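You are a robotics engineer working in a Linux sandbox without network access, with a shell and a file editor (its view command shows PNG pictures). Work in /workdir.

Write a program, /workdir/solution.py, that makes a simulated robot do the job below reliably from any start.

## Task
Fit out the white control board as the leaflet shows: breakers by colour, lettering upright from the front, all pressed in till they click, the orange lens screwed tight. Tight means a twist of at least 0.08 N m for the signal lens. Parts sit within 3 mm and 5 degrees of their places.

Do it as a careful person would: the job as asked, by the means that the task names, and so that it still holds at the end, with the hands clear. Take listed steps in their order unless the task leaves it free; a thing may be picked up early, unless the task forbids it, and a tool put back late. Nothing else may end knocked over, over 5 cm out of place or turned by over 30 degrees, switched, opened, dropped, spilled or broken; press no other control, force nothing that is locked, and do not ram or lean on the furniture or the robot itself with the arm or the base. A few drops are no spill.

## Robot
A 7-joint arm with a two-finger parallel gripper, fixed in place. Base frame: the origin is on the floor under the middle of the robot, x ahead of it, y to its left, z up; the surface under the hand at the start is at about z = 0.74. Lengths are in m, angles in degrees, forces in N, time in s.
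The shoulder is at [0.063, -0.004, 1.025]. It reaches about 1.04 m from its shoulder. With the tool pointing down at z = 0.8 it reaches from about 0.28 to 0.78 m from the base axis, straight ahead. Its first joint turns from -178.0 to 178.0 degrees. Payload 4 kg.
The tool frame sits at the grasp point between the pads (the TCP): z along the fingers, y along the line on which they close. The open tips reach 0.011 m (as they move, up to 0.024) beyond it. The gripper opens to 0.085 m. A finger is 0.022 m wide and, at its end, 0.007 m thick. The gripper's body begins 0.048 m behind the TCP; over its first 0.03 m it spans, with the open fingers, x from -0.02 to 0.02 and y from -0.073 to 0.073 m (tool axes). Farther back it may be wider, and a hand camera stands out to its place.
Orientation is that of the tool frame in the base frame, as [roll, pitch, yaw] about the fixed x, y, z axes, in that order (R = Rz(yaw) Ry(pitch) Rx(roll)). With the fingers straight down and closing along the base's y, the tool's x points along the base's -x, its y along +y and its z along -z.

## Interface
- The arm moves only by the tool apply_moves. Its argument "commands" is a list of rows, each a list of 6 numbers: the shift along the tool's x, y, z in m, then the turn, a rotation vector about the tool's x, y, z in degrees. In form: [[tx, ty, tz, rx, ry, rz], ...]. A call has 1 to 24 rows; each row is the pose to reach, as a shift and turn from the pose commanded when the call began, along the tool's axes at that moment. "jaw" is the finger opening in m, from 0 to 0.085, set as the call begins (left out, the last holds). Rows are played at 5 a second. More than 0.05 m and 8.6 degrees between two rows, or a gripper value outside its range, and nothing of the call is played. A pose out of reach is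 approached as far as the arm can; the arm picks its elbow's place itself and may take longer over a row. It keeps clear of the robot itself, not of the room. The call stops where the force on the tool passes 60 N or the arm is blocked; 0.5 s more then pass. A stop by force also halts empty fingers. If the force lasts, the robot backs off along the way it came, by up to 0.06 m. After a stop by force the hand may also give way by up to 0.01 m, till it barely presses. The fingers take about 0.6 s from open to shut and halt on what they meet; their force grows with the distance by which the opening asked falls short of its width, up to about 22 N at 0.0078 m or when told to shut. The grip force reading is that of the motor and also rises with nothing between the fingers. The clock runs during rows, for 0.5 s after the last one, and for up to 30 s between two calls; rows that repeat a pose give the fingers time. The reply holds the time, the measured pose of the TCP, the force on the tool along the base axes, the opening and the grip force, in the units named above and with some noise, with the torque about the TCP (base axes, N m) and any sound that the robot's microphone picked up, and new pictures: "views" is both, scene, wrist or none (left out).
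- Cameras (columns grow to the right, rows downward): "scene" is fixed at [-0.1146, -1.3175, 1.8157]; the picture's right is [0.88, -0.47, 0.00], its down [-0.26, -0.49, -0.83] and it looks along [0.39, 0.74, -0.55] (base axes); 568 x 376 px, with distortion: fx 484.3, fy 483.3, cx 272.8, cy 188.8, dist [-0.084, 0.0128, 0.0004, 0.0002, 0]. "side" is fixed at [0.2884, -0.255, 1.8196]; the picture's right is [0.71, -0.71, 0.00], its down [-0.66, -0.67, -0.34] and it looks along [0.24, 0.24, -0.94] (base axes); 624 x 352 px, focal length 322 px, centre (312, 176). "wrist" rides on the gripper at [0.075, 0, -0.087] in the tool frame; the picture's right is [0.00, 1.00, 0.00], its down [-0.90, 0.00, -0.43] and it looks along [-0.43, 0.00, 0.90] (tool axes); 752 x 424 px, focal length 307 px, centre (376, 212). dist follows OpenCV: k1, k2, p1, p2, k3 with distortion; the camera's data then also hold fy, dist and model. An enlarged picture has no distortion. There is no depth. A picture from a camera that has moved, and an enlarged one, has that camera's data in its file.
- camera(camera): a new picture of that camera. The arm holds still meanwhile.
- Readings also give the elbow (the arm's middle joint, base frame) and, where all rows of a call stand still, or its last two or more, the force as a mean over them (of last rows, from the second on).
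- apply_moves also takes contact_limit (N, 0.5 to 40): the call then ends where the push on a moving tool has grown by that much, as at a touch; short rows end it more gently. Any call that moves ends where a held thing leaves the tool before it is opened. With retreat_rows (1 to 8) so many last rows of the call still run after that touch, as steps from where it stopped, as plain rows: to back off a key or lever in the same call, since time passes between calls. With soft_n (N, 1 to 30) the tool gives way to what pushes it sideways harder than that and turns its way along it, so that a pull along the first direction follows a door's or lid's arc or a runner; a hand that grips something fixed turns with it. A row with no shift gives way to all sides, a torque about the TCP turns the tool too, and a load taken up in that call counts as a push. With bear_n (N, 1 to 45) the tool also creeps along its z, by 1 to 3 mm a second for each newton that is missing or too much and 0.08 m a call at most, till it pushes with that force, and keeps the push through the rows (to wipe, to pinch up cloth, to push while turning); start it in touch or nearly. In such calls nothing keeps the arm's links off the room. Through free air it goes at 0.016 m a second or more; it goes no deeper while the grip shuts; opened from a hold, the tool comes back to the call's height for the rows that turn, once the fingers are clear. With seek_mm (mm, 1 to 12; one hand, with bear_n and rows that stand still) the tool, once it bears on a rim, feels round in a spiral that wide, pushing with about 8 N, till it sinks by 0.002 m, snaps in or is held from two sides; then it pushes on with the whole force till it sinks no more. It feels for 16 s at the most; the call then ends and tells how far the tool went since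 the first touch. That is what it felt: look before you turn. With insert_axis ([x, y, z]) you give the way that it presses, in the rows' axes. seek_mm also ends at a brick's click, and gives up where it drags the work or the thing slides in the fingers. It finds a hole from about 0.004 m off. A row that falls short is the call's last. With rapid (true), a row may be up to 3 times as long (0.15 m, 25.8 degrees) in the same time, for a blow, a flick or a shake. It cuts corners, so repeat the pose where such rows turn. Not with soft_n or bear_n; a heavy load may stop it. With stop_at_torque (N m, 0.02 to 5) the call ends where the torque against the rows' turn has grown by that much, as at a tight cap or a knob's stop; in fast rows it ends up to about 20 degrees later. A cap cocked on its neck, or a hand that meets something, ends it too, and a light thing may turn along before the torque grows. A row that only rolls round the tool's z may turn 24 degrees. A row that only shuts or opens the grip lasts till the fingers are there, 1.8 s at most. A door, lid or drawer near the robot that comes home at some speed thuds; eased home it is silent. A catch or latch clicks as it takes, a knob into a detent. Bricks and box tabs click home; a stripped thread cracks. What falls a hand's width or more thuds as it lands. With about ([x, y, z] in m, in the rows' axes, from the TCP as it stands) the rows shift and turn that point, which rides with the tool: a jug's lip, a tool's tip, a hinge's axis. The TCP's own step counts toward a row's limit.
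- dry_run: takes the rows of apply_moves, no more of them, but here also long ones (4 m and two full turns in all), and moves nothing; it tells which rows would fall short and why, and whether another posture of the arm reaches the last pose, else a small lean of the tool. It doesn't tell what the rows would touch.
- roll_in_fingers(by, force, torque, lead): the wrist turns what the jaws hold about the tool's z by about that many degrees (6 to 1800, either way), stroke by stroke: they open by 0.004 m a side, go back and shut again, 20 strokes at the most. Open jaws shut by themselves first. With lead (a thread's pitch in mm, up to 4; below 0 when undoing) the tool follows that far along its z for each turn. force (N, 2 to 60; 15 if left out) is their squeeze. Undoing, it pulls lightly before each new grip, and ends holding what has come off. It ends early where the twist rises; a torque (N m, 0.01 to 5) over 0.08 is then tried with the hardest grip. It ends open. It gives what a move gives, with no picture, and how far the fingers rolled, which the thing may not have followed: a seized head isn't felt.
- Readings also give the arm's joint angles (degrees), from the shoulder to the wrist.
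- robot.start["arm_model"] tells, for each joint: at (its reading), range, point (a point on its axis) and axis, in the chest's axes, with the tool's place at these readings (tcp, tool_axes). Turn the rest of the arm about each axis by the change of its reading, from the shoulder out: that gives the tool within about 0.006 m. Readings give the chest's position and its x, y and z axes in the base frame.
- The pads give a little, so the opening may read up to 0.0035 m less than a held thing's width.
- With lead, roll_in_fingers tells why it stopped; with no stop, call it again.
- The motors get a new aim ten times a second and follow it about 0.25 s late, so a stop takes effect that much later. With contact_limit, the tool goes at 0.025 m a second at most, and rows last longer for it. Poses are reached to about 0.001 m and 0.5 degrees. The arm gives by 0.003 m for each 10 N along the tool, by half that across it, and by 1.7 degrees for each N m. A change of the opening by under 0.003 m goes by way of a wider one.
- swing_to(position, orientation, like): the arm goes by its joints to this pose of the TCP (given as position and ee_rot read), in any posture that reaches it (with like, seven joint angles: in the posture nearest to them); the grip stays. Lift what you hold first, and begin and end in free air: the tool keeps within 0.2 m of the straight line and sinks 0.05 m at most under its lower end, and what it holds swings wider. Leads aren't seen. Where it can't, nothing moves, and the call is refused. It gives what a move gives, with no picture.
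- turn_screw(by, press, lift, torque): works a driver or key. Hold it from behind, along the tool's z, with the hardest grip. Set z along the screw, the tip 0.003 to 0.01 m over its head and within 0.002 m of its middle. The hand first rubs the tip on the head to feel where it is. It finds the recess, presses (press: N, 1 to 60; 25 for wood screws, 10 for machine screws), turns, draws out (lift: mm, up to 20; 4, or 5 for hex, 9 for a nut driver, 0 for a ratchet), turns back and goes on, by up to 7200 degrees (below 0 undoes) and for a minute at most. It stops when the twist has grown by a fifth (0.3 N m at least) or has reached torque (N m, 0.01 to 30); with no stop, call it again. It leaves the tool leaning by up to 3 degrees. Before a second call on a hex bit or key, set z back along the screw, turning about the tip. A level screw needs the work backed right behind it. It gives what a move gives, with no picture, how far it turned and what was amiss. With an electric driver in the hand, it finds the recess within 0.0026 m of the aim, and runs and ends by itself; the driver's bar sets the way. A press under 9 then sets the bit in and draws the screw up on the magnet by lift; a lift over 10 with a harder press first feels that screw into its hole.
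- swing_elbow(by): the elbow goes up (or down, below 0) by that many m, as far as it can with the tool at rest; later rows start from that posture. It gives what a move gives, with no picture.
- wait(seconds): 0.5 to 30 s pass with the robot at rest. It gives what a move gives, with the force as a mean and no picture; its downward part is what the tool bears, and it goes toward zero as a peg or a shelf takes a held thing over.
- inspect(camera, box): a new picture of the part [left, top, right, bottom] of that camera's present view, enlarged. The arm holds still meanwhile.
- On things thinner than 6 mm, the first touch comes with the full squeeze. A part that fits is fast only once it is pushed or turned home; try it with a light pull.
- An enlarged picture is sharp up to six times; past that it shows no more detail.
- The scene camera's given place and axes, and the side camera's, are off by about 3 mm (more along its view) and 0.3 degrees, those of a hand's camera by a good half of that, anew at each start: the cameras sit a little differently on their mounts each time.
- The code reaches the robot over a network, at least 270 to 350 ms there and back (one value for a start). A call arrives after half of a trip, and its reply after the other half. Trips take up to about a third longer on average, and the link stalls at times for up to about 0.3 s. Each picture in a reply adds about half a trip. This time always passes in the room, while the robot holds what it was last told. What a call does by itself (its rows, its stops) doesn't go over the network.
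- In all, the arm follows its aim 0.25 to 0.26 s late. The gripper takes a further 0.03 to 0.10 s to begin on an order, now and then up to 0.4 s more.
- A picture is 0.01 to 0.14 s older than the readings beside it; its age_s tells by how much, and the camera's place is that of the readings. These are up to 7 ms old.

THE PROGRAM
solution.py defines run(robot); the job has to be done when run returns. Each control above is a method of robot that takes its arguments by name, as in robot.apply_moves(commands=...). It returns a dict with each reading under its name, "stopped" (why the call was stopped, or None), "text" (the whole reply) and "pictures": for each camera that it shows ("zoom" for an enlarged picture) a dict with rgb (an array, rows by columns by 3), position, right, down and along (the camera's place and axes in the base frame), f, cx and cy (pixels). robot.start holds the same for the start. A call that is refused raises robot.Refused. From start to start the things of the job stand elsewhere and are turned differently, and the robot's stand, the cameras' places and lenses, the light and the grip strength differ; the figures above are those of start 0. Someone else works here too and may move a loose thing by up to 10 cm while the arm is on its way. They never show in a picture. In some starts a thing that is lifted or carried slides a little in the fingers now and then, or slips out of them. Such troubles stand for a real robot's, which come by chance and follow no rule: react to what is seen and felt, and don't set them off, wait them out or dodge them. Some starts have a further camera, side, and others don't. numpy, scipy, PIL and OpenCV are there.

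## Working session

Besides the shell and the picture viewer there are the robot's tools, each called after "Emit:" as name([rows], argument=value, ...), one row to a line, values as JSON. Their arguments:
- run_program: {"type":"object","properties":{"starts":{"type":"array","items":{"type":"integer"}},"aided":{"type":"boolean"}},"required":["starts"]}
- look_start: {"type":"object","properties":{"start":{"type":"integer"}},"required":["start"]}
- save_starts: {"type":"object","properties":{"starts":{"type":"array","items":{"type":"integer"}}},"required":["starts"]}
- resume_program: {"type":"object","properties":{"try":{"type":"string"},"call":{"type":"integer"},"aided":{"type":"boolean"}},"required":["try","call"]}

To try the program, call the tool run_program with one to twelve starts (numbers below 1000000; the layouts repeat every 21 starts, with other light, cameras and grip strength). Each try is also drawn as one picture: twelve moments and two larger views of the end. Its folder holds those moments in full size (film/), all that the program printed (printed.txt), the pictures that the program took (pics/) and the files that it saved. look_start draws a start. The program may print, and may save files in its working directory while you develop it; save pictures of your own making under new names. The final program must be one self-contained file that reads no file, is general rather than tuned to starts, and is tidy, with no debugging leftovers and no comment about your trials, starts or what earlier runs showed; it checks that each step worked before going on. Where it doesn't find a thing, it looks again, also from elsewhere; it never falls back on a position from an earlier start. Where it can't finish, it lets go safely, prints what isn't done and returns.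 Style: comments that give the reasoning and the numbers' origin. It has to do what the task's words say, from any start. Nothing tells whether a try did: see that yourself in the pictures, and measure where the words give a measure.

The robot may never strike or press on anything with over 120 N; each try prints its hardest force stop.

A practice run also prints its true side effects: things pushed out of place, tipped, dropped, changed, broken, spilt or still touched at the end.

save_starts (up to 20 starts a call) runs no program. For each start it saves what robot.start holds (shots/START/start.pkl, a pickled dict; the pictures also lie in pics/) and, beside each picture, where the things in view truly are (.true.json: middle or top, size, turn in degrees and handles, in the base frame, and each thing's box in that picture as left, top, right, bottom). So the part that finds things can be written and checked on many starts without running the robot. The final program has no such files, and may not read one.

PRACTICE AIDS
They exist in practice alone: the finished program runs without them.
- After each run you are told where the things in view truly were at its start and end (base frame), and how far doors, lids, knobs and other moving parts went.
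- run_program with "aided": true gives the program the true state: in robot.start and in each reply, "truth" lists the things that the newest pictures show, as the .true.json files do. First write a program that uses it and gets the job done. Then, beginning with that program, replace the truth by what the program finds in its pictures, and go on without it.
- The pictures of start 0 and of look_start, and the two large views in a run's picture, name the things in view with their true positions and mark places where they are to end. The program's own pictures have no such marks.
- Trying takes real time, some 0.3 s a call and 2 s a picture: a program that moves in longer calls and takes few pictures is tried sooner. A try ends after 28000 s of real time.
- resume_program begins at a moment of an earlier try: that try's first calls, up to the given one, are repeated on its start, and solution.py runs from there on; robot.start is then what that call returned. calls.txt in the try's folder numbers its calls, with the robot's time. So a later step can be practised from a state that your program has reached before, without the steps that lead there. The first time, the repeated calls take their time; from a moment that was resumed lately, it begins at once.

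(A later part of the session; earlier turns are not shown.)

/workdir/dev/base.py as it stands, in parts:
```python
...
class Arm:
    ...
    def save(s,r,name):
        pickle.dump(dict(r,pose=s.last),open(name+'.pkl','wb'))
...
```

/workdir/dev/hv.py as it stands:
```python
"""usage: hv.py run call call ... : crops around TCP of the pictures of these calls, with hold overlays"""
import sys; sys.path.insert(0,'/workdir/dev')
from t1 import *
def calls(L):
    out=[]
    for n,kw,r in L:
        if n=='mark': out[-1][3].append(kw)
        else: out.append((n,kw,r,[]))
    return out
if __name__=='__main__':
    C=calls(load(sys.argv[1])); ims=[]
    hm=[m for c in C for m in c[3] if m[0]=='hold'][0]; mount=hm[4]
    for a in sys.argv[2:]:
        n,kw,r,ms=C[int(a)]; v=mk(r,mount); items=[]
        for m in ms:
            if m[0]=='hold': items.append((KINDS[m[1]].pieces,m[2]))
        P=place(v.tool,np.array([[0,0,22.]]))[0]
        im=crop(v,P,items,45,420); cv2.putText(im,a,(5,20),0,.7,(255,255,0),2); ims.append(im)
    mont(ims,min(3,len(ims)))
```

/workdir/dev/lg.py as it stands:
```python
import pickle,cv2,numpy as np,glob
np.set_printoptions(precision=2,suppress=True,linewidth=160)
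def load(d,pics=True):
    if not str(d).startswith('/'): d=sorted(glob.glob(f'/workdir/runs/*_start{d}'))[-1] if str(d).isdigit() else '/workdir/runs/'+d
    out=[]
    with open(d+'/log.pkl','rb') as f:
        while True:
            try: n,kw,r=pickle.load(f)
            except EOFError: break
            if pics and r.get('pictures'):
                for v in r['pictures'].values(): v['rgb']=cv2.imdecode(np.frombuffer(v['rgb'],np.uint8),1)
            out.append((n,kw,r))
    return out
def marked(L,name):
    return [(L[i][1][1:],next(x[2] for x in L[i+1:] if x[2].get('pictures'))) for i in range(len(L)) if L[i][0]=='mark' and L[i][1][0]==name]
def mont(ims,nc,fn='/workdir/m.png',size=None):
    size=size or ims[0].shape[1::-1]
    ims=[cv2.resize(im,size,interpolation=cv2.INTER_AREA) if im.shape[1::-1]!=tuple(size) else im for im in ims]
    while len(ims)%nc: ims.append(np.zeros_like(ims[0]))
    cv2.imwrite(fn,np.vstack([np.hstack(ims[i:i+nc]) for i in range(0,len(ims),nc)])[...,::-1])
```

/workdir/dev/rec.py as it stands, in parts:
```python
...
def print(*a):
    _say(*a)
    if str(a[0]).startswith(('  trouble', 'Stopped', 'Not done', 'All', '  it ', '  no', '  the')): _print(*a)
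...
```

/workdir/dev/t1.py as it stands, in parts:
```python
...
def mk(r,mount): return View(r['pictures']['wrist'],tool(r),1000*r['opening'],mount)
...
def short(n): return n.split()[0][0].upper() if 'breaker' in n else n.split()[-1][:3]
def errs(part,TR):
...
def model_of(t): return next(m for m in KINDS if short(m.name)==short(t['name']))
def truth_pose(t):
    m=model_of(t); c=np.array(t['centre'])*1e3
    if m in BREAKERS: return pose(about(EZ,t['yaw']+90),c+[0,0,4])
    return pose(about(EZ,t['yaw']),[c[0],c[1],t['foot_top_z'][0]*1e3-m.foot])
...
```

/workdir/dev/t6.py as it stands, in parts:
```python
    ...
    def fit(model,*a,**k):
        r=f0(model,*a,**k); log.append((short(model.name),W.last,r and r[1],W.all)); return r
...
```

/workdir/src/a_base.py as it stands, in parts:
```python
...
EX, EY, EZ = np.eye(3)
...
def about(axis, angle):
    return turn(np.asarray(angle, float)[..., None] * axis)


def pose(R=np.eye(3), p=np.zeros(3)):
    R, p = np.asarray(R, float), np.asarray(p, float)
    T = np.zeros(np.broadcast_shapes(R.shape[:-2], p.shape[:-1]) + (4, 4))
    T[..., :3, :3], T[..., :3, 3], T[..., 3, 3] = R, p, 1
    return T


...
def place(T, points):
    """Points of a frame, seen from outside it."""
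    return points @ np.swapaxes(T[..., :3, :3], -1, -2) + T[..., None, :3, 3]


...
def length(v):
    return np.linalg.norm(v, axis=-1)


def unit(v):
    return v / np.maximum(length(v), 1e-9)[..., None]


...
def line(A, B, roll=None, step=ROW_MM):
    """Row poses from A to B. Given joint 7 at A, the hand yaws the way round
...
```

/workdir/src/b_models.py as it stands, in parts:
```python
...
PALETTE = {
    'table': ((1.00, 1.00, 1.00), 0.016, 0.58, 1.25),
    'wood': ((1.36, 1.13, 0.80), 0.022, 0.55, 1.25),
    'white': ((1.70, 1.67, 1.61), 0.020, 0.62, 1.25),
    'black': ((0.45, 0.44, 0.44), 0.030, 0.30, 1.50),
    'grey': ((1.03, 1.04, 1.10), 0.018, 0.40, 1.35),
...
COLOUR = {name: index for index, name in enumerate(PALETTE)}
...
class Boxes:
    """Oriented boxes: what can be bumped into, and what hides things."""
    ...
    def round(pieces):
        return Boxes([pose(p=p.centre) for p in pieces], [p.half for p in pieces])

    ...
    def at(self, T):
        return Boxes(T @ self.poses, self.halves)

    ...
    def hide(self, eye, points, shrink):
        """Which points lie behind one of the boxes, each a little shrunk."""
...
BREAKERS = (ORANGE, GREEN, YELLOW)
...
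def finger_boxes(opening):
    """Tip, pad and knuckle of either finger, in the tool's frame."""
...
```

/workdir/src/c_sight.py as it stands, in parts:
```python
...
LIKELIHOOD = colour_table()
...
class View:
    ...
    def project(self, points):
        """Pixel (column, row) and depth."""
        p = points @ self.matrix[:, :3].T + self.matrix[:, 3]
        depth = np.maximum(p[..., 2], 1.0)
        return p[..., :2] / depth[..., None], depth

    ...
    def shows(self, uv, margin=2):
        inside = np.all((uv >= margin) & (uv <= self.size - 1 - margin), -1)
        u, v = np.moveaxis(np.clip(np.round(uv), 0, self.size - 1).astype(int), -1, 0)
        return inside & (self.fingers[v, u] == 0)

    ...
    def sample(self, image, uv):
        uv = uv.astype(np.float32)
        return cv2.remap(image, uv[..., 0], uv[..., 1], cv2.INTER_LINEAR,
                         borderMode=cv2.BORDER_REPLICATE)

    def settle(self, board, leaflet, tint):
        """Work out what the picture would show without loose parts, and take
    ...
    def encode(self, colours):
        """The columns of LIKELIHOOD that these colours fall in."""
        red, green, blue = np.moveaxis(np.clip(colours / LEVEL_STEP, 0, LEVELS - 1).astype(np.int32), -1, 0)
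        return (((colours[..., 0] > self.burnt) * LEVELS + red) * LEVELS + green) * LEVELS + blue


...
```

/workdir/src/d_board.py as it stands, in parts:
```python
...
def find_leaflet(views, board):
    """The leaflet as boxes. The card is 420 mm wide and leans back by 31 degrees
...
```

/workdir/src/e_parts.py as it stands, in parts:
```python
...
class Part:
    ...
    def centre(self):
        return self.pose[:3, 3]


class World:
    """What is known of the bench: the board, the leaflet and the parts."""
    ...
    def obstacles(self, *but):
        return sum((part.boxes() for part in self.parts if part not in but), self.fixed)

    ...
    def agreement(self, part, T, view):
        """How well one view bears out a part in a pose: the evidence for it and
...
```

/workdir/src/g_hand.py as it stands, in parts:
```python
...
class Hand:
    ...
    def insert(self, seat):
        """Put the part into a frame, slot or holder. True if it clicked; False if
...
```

View /workdir/m.png

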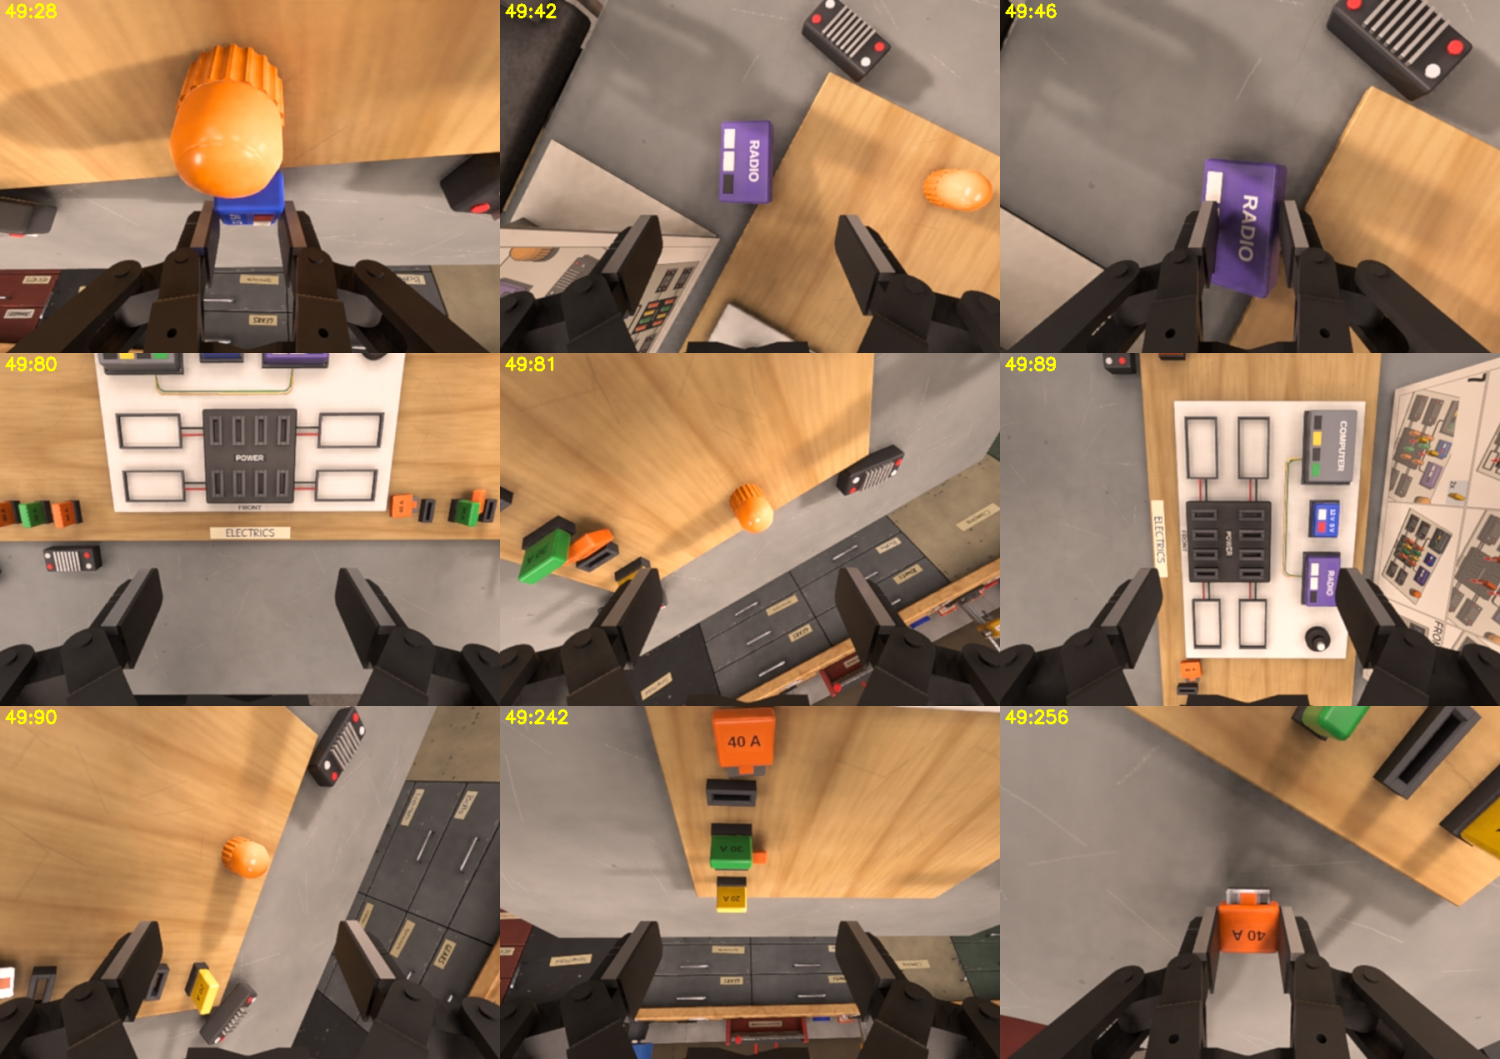

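```bash
cd /workdir && cat > dev/ds.py <<'E'
"""data set access for full aided runs"""
import sys; sys.path.insert(0,'/workdir/dev')
from hv import *
class Run:
    def __init__(s,name):
        s.C=calls(load(name,False))
        m=[m for c in s.C for m in c[3] if m[0] in('hold','pick')][0]
        s.mount,s.board,s.tint=m[4:7]
        s.pics=[i for i,c in enumerate(s.C) if i and c[2].get('pictures')]
        s.leaf=Boxes()
        V=[s.view(i) for i in s.pics[:6]]
        s.tint=V[0].settle(s.board,Boxes(),None)
        s.leaf=find_leaflet(V,s.board)
    def view(s,i):
        r=dict(s.C[i][2]); p=dict(r['pictures']['wrist']); p['rgb']=cv2.imdecode(np.frombuffer(p['rgb'],np.uint8),1); r['pictures']={'wrist':p}
        v=mk(r,s.mount); v.settle(s.board,s.leaf,s.tint); v.call=i; v.truth=r.get('truth',[]); return v
E
cat > dev/c2.py <<'E'
from ds import *
out=[]
for s in sys.argv[1:]:
    R=Run(s)
    for i in R.pics:
        v=R.view(i)
        parts=[Part(model_of(t),truth_pose(t),[]) for t in v.truth if t['tilt']==0]
        if not parts: continue
        tilted=[np.array(t['centre'])*1e3 for t in v.truth if t['tilt']]
        W=World(R.board,R.leaf); W.parts=parts
        for p in parts:
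            m=p.model
            if length(p.centre-v.eye)>420 or any(length(p.centre-c)<60 for c in tilted): continue
            keep=(m.spot_colours==m.pieces[0].colour)
            if not m.is_round: keep&=np.sum(np.abs(m.spots)>m.half-2.4,1)==1
            P=place(p.pose,m.spots[keep]); N=m.normals[keep]@p.pose[:3,:3].T
            uv,d=v.project(P); f=np.sum(unit(v.eye-P)*N,1)
            ok=v.shows(uv)&(f>0.3)&~(W.obstacles(p)+finger_boxes(v.opening).at(v.tool)).hide(v.eye,P,-1.5)
            if ok.sum()<2: continue
            c=v.sample(v.image,uv[ok][None])[0]; raw=v.sample(v.rgb,uv[ok][None])[0]
            out.append(np.c_[c,raw,np.full((len(c),3),[m.pieces[0].colour,int(s),i]),N[ok,2],LIKELIHOOD[m.pieces[0].colour,v.encode(c)]])
np.save('/tmp/col%s.npy'%sys.argv[1],np.vstack(out))
E
cd dev; (OMP_NUM_THREADS=1 python c2.py 42 43 44 45 & OMP_NUM_THREADS=1 python c2.py 46 47 48 49 50; wait); cat > c3.py <<'E'
from t1 import *
D=np.vstack([np.load(f) for f in glob.glob('/tmp/col*.npy')]); ims=[]
for name in ('orange','yellow','green','blue','purple','grey'):
    d=D[D[:,6]==COLOUR[name]]; c=d[:,:3]; im=np.full((420,420,3),255,np.uint8); im2=im.copy()
    h=np.c_[c[:,0]-c[:,1],c[:,1]-c[:,2]]/(c.sum(1,keepdims=True)+.15)
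    pt=lambda q:(int(210+q[0]*450),int(210-q[1]*450))
    k=np.array(PALETTE[name][0]); hk=np.r_[k[0]-k[1],k[1]-k[2]]/(k.sum()+.15)
    for q,r,b in zip(h,d,c.mean(1)):
        col=(255,0,0) if r[3]>240 else (0,0,0) if r[10]>-3 else (0,140,255)
        cv2.circle(im,pt(q),0,col,-1); cv2.circle(im2,(int(20+300*(q@hk)/(hk@hk+1e-4)),int(410-b*190)),0,col,-1)
    for n in (name,'wood','table'):
        k=np.array(PALETTE[n][0]); cv2.circle(im,pt(np.r_[k[0]-k[1],k[1]-k[2]]/(k.sum()+.15)),5,(0,200,0),1)
    cv2.putText(im,'%s bad %.2f'%(name,np.mean(d[:,10]<-3)),(5,20),0,.6,(0,0,0),1); cv2.line(im2,(20,0),(20,420),(0,200,0)); cv2.line(im2,(320,0),(320,420),(0,200,0)); cv2.line(im2,(0,220),(420,220),(0,200,0)); ims+=[im,im2]
    print(name,[(s,round(np.mean(d[d[:,7]==s,10]<-3),2)) for s in np.unique(d[:,7]).astype(int).tolist()])
mont(ims,4)
E
python c3.py | sed 's/np.float64//g'
```

```text
orange [(42, (0.13)), (43, (0.03)), (44, (0.08)), (45, (0.02)), (46, (0.04)), (47, (0.08)), (48, (0.05)), (49, (0.15)), (50, (0.08))]
yellow [(42, (0.01)), (43, (0.01)), (44, (0.05)), (45, (0.0)), (46, (0.01)), (47, (0.04)), (48, (0.01)), (49, (0.03)), (50, (0.15))]
green [(42, (0.27)), (43, (0.11)), (44, (0.14)), (45, (0.09)), (46, (0.1)), (47, (0.16)), (48, (0.13)), (49, (0.07)), (50, (0.2))]
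blue [(42, (0.09)), (43, (0.1)), (44, (0.1)), (45, (0.18)), (46, (0.06)), (47, (0.09)), (48, (0.08)), (49, (0.11)), (50, (0.07))]
purple [(42, (0.12)), (43, (0.06)), (44, (0.11)), (45, (0.12)), (46, (0.06)), (47, (0.05)), (48, (0.1)), (49, (0.07)), (50, (0.06))]
grey [(42, (0.09)), (43, (0.06)), (44, (0.08)), (46, (0.05)), (47, (0.06)), (48, (0.05)), (49, (0.07)), (50, (0.1))]
```

View /workdir/m.png

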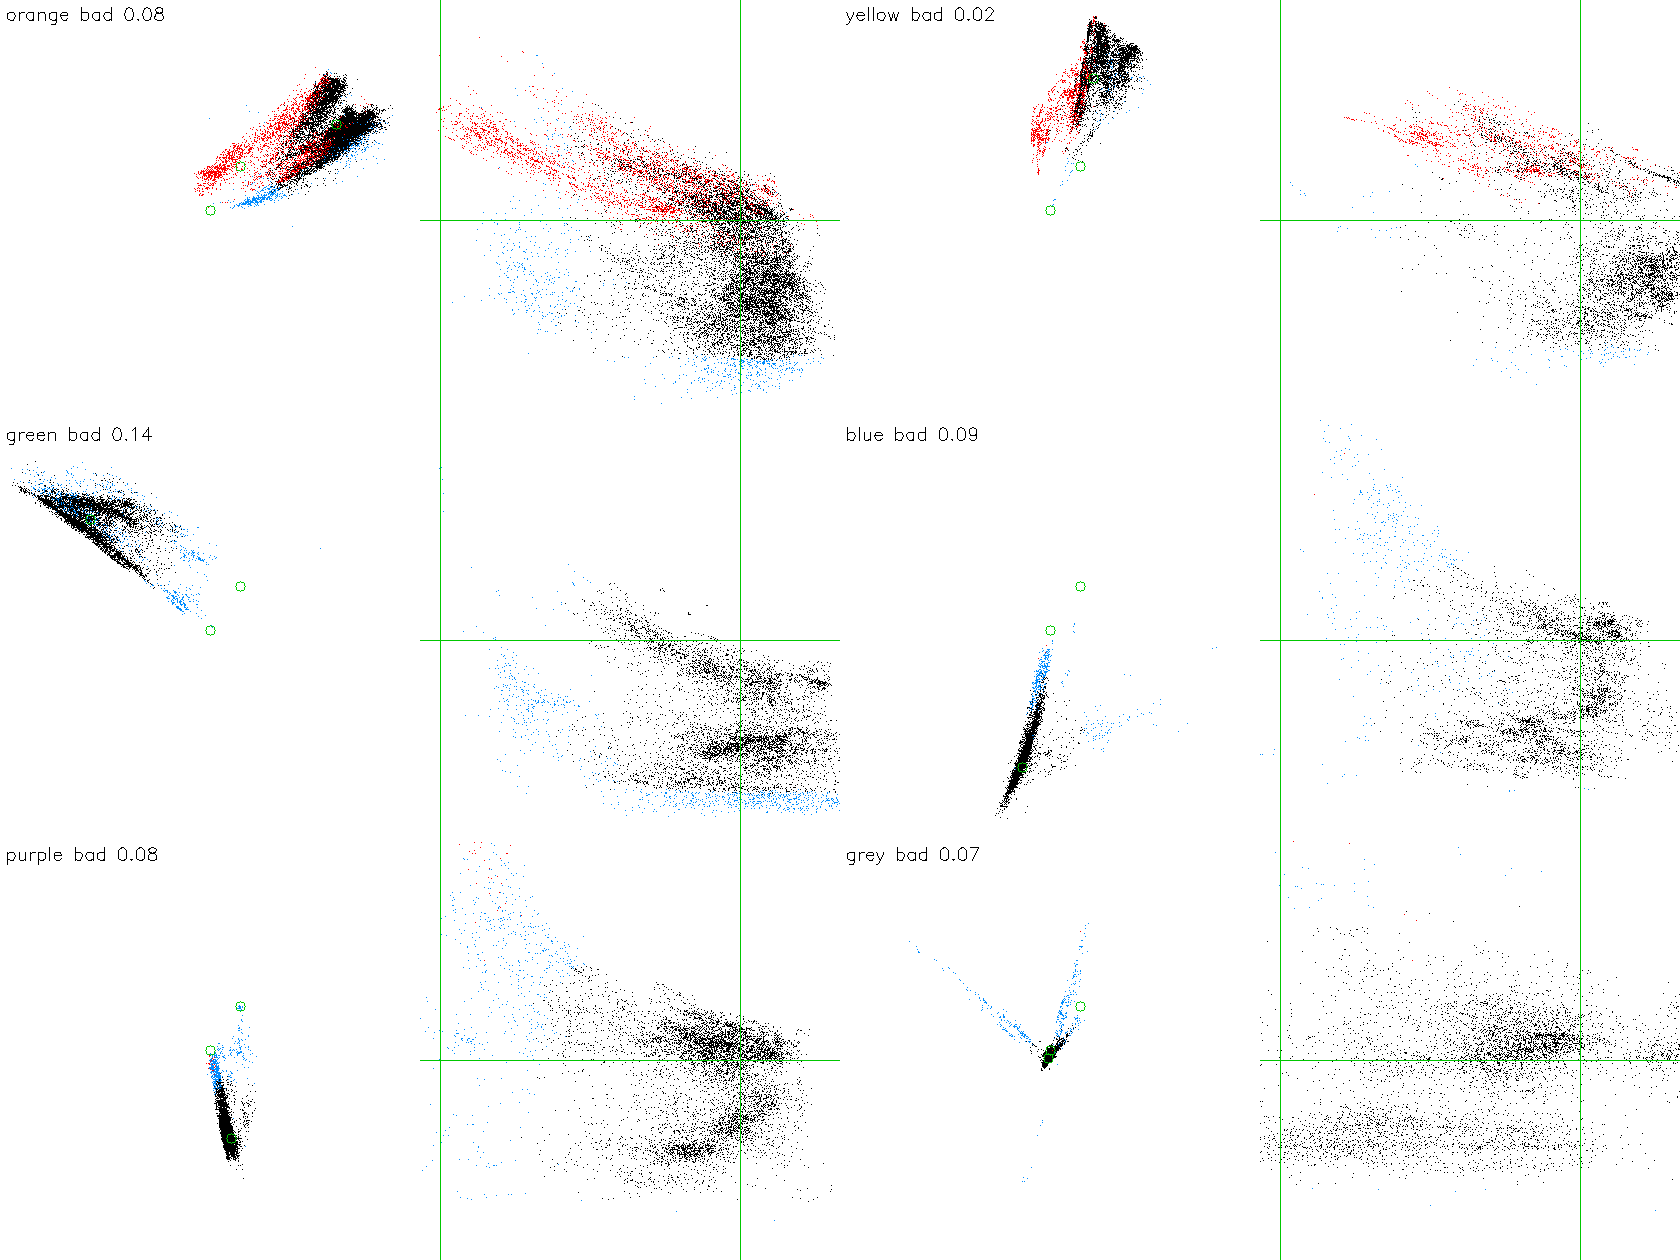

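```bash
cd /workdir/dev && cat > c4.py <<'E'
from t1 import *
D=np.vstack([np.load(f) for f in glob.glob('/tmp/col*.npy')])
def hue(c): return np.stack([c[...,0]-c[...,1],c[...,1]-c[...,2]],-1)/(c.sum(-1,keepdims=True)+.15)
sets={}
for name in ('orange','yellow','green','blue','purple'):
    d=D[(D[:,6]==COLOUR[name])&(D[:,3]<235)]; h=hue(d[:,:3])
    if name=='orange':
        a=np.degrees(np.arctan2(h[:,1],h[:,0])); sets['amber']=d[a>37]; sets[name]=d[a<=37]
    else: sets[name]=d
for name,d in sets.items():
    h=hue(d[:,:3]); s=length(h); top=d[:,9]>.7
    print(name,len(d),'bright pct',np.percentile(d[:,:3].mean(1),[.5,2,50,98,99.5]),'top',np.median(d[top,:3],0) if top.any() else '')
    qs=np.percentile(s,[0.5,3,10,30,60,90,100])
    for a,b in zip(qs,qs[1:]):
        k=(s>=a)&(s<=b); m=np.median(h[k],0); p=h[k]@np.array([-m[1],m[0]])/length(m); c=d[k,:3]
        print('   ',m,'perp sd %.3f'%p.std(),np.median(c/c.mean(1,keepdims=True),0))
E
python c4.py
```

```text
amber 2226 bright pct [0.26 0.43 0.9  1.27 1.37] top [1.8 1.  0.2]
    [0.18 0.15] perp sd 0.035 [1.52 0.97 0.49]
    [0.2  0.17] perp sd 0.012 [1.6  0.98 0.42]
    [0.23 0.2 ] perp sd 0.014 [1.69 0.97 0.34]
    [0.25 0.23] perp sd 0.016 [1.78 0.98 0.23]
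    [0.27 0.27] perp sd 0.016 [1.85 0.99 0.15]
    [0.29 0.28] perp sd 0.013 [1.91 0.99 0.1 ]
orange 9438 bright pct [0.14 0.22 0.64 1.29 1.43] top [1.81 0.91 0.39]
    [0.11 0.03] perp sd 0.008 [1.26 0.91 0.83]
    [0.18 0.08] perp sd 0.023 [1.48 0.89 0.63]
    [0.26 0.13] perp sd 0.021 [1.7  0.86 0.43]
    [0.3  0.16] perp sd 0.017 [1.82 0.86 0.32]
    [0.32 0.19] perp sd 0.018 [1.91 0.85 0.24]
    [0.35 0.2 ] perp sd 0.014 [1.99 0.84 0.17]
yellow 4432 bright pct [0.27 0.33 0.73 1.43 1.5 ] top [1.8  1.51 0.35]
    [0.07 0.17] perp sd 0.024 [1.32 1.09 0.56]
    [0.07 0.22] perp sd 0.020 [1.38 1.16 0.45]
    [0.1  0.28] perp sd 0.031 [1.51 1.19 0.3 ]
    [0.12 0.32] perp sd 0.032 [1.62 1.22 0.18]
    [0.14 0.36] perp sd 0.035 [1.69 1.23 0.08]
    [0.12 0.4 ] perp sd 0.036 [1.67 1.3  0.03]
green 6964 bright pct [0.1  0.13 0.48 1.11 1.23] top [0.54 1.26 0.66]
    [-0.07  0.07] perp sd 0.018 [0.91 1.15 0.93]
    [-0.14  0.15] perp sd 0.052 [0.83 1.31 0.86]
    [-0.2  0.2] perp sd 0.046 [0.76 1.45 0.78]
    [-0.25  0.25] perp sd 0.037 [0.72 1.55 0.72]
    [-0.31  0.27] perp sd 0.026 [0.61 1.64 0.74]
    [-0.36  0.29] perp sd 0.019 [0.52 1.73 0.76]
blue 4653 bright pct [0.28 0.32 0.76 1.66 1.97] top [0.57 0.78 1.75]
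    [-0.01 -0.08] perp sd 0.010 [0.89 0.93 1.18]
    [-0.02 -0.13] perp sd 0.013 [0.81 0.88 1.3 ]
    [-0.04 -0.22] perp sd 0.030 [0.69 0.8  1.5 ]
    [-0.05 -0.27] perp sd 0.036 [0.59 0.76 1.64]
    [-0.07 -0.32] perp sd 0.014 [0.51 0.74 1.76]
    [-0.09 -0.35] perp sd 0.033 [0.45 0.72 1.83]
purple 7367 bright pct [0.31 0.39 1.02 1.66 1.87] top [0.95 0.82 1.44]
    [ 0.01 -0.03] perp sd 0.013 [0.99 0.96 1.05]
    [ 0.02 -0.07] perp sd 0.027 [0.97 0.91 1.12]
    [ 0.03 -0.14] perp sd 0.016 [0.92 0.81 1.27]
    [ 0.04 -0.18] perp sd 0.009 [0.9  0.77 1.33]
    [ 0.04 -0.2 ] perp sd 0.007 [0.88 0.74 1.38]
    [ 0.05 -0.22] perp sd 0.007 [0.87 0.71 1.42]
```

```bash
cd /workdir/dev && cat t6.py; cat > b1.py <<'E'
"""single-view benchmark: every loose true part near the camera: fit from a perturbed/rough pose, and agreement"""
from ds import *
import json
def rough_pose(t,W,v):
    m=model_of(t)
    if t['tilt']==0: return truth_pose(t)[None]
    c=np.array(t['centre'])*1e3; rng=np.random.default_rng(1)
    R=about(EZ,rng.uniform(0,360,1500))@about(EX,np.full(1500,t['tilt']))@about(EZ,rng.uniform(0,360,1500))
    return pose(R,c-R@np.array([0,0,(m.top+m.foot)/2]))
rows=[]
for s in sys.argv[1:]:
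    R=Run(s)
    for i in R.pics[6:]:
        r=R.C[i][2]
        if r['opening']<0.083: continue
        v=R.view(i); W=World(R.board,R.leaf)
        ups={id(t):Part(model_of(t),truth_pose(t),[]) for t in v.truth if t['tilt']==0}
        W.parts=list(ups.values())
        near=sorted(v.truth,key=lambda t:length(np.array(t['centre'])*1e3-place(v.tool,np.array([[0,0,110.]]))[0]))[:2]
        for k,t in enumerate(near):
            c=np.array(t['centre'])*1e3
            if length(c-v.eye)>300 or not v.shows(v.project(c)[0],25): continue
            p=ups.get(id(t)); m=model_of(t)
            if p and p.model in BREAKERS and p.centre[2]>788 : continue
            ag=W.agreement(p,p.pose,v) if p else None
            if p and ag is None: continue
            res=W.fit(m,rough_pose(t,W,v),[v],p)
            if res:
                _,e,dy,dt=errs(res[1],[t]); 
            else: e,dy,dt=np.ones(3)*99,99,99
            rows.append((int(s),i,k,short(m.name),t['tilt'],round(float(length(e)),1),round(float(dy),1),round(float(dt),1),[round(float(x),2) for x in W.last],ag and [round(float(x),2) for x in ag]))
json.dump(rows,open('/tmp/b1_%s.json'%sys.argv[1],'w'))
E
cat > b1r.py <<'E'
import json,glob,numpy as np,sys
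rows=[r for f in sorted(glob.glob('/tmp/b1_*.json')) for r in json.load(open(f))]
bad=[r for r in rows if r[5]>2.2 or abs(r[6])>3 or abs(r[7])>4]
weak=[r for r in rows if r[9] and (r[9][0]<.3 or r[9][1]<.35)]
print(len(rows),'bad',len(bad),'(target %d)'%sum(r[2]==0 for r in bad),'none',sum(r[5]>90 for r in rows),'weak',len(weak))
for n in sorted({r[3] for r in rows}): print(n,'%d/%d/%d'%(sum(r[3]==n for r in bad),sum(r[3]==n for r in weak),sum(r[3]==n for r in rows)),end='  ')
print()
if len(sys.argv)>1:
    for r in bad+[r for r in weak if r not in bad]: print(*r)
E
cat > b1.sh <<'E'
cd /workdir/dev; export OMP_NUM_THREADS=1; (python b1.py 42 43 44 45 46 & python b1.py 47 48 49 50; wait); python b1r.py $1
E
time bash b1.sh
```

```text
from t1 import *
for s in map(int,sys.argv[1:]):
    W,V,mount,tint,L=world_of(s); TR=layout(s%21); t0=time.time(); log=[]
    f0=W.fit
    def fit(model,*a,**k):
        r=f0(model,*a,**k); log.append((short(model.name),W.last,r and r[1],W.all)); return r
    W.fit=fit
    for m in KINDS: W.search(m,V)
    print(s,'found',len(W.parts),'t %.1f'%(time.time()-t0),'fits',len(log),'missing',[m.name for m in KINDS if W.missing(m)])
    for n,q,p,al in log:
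        if p in W.parts:
            t,e,dy,dt=errs(p,TR)
            if length(e)>2 or abs(dy)>3 or abs(dt)>4 or q[1]<.5 or q[2]<.6: print('   ',n,np.array(q),e,'%.0f %.0f'%(dy,dt),t['tilt'],len(p.views),' | '.join('%.2f %.2f t%.0f c%.1f'%(a[0],a[1],angle_between(a[2][:3,2],EZ),a[3]) for a in al))
        elif q[1]>.35 and q[2]>.4 and (not p or length(errs(p,TR)[1])>5): print('    rej',n,np.array(q),p and errs(p,TR)[1])
345 bad 61 (target 27) none 7 weak 15
G 19/0/75  O 13/0/57  Y 14/1/74  com 0/0/8  con 3/3/49  len 11/11/28  rad 1/0/14  reg 0/0/40  
real	0m42.661s
user	1m14.321s
sys	0m0.833s
```

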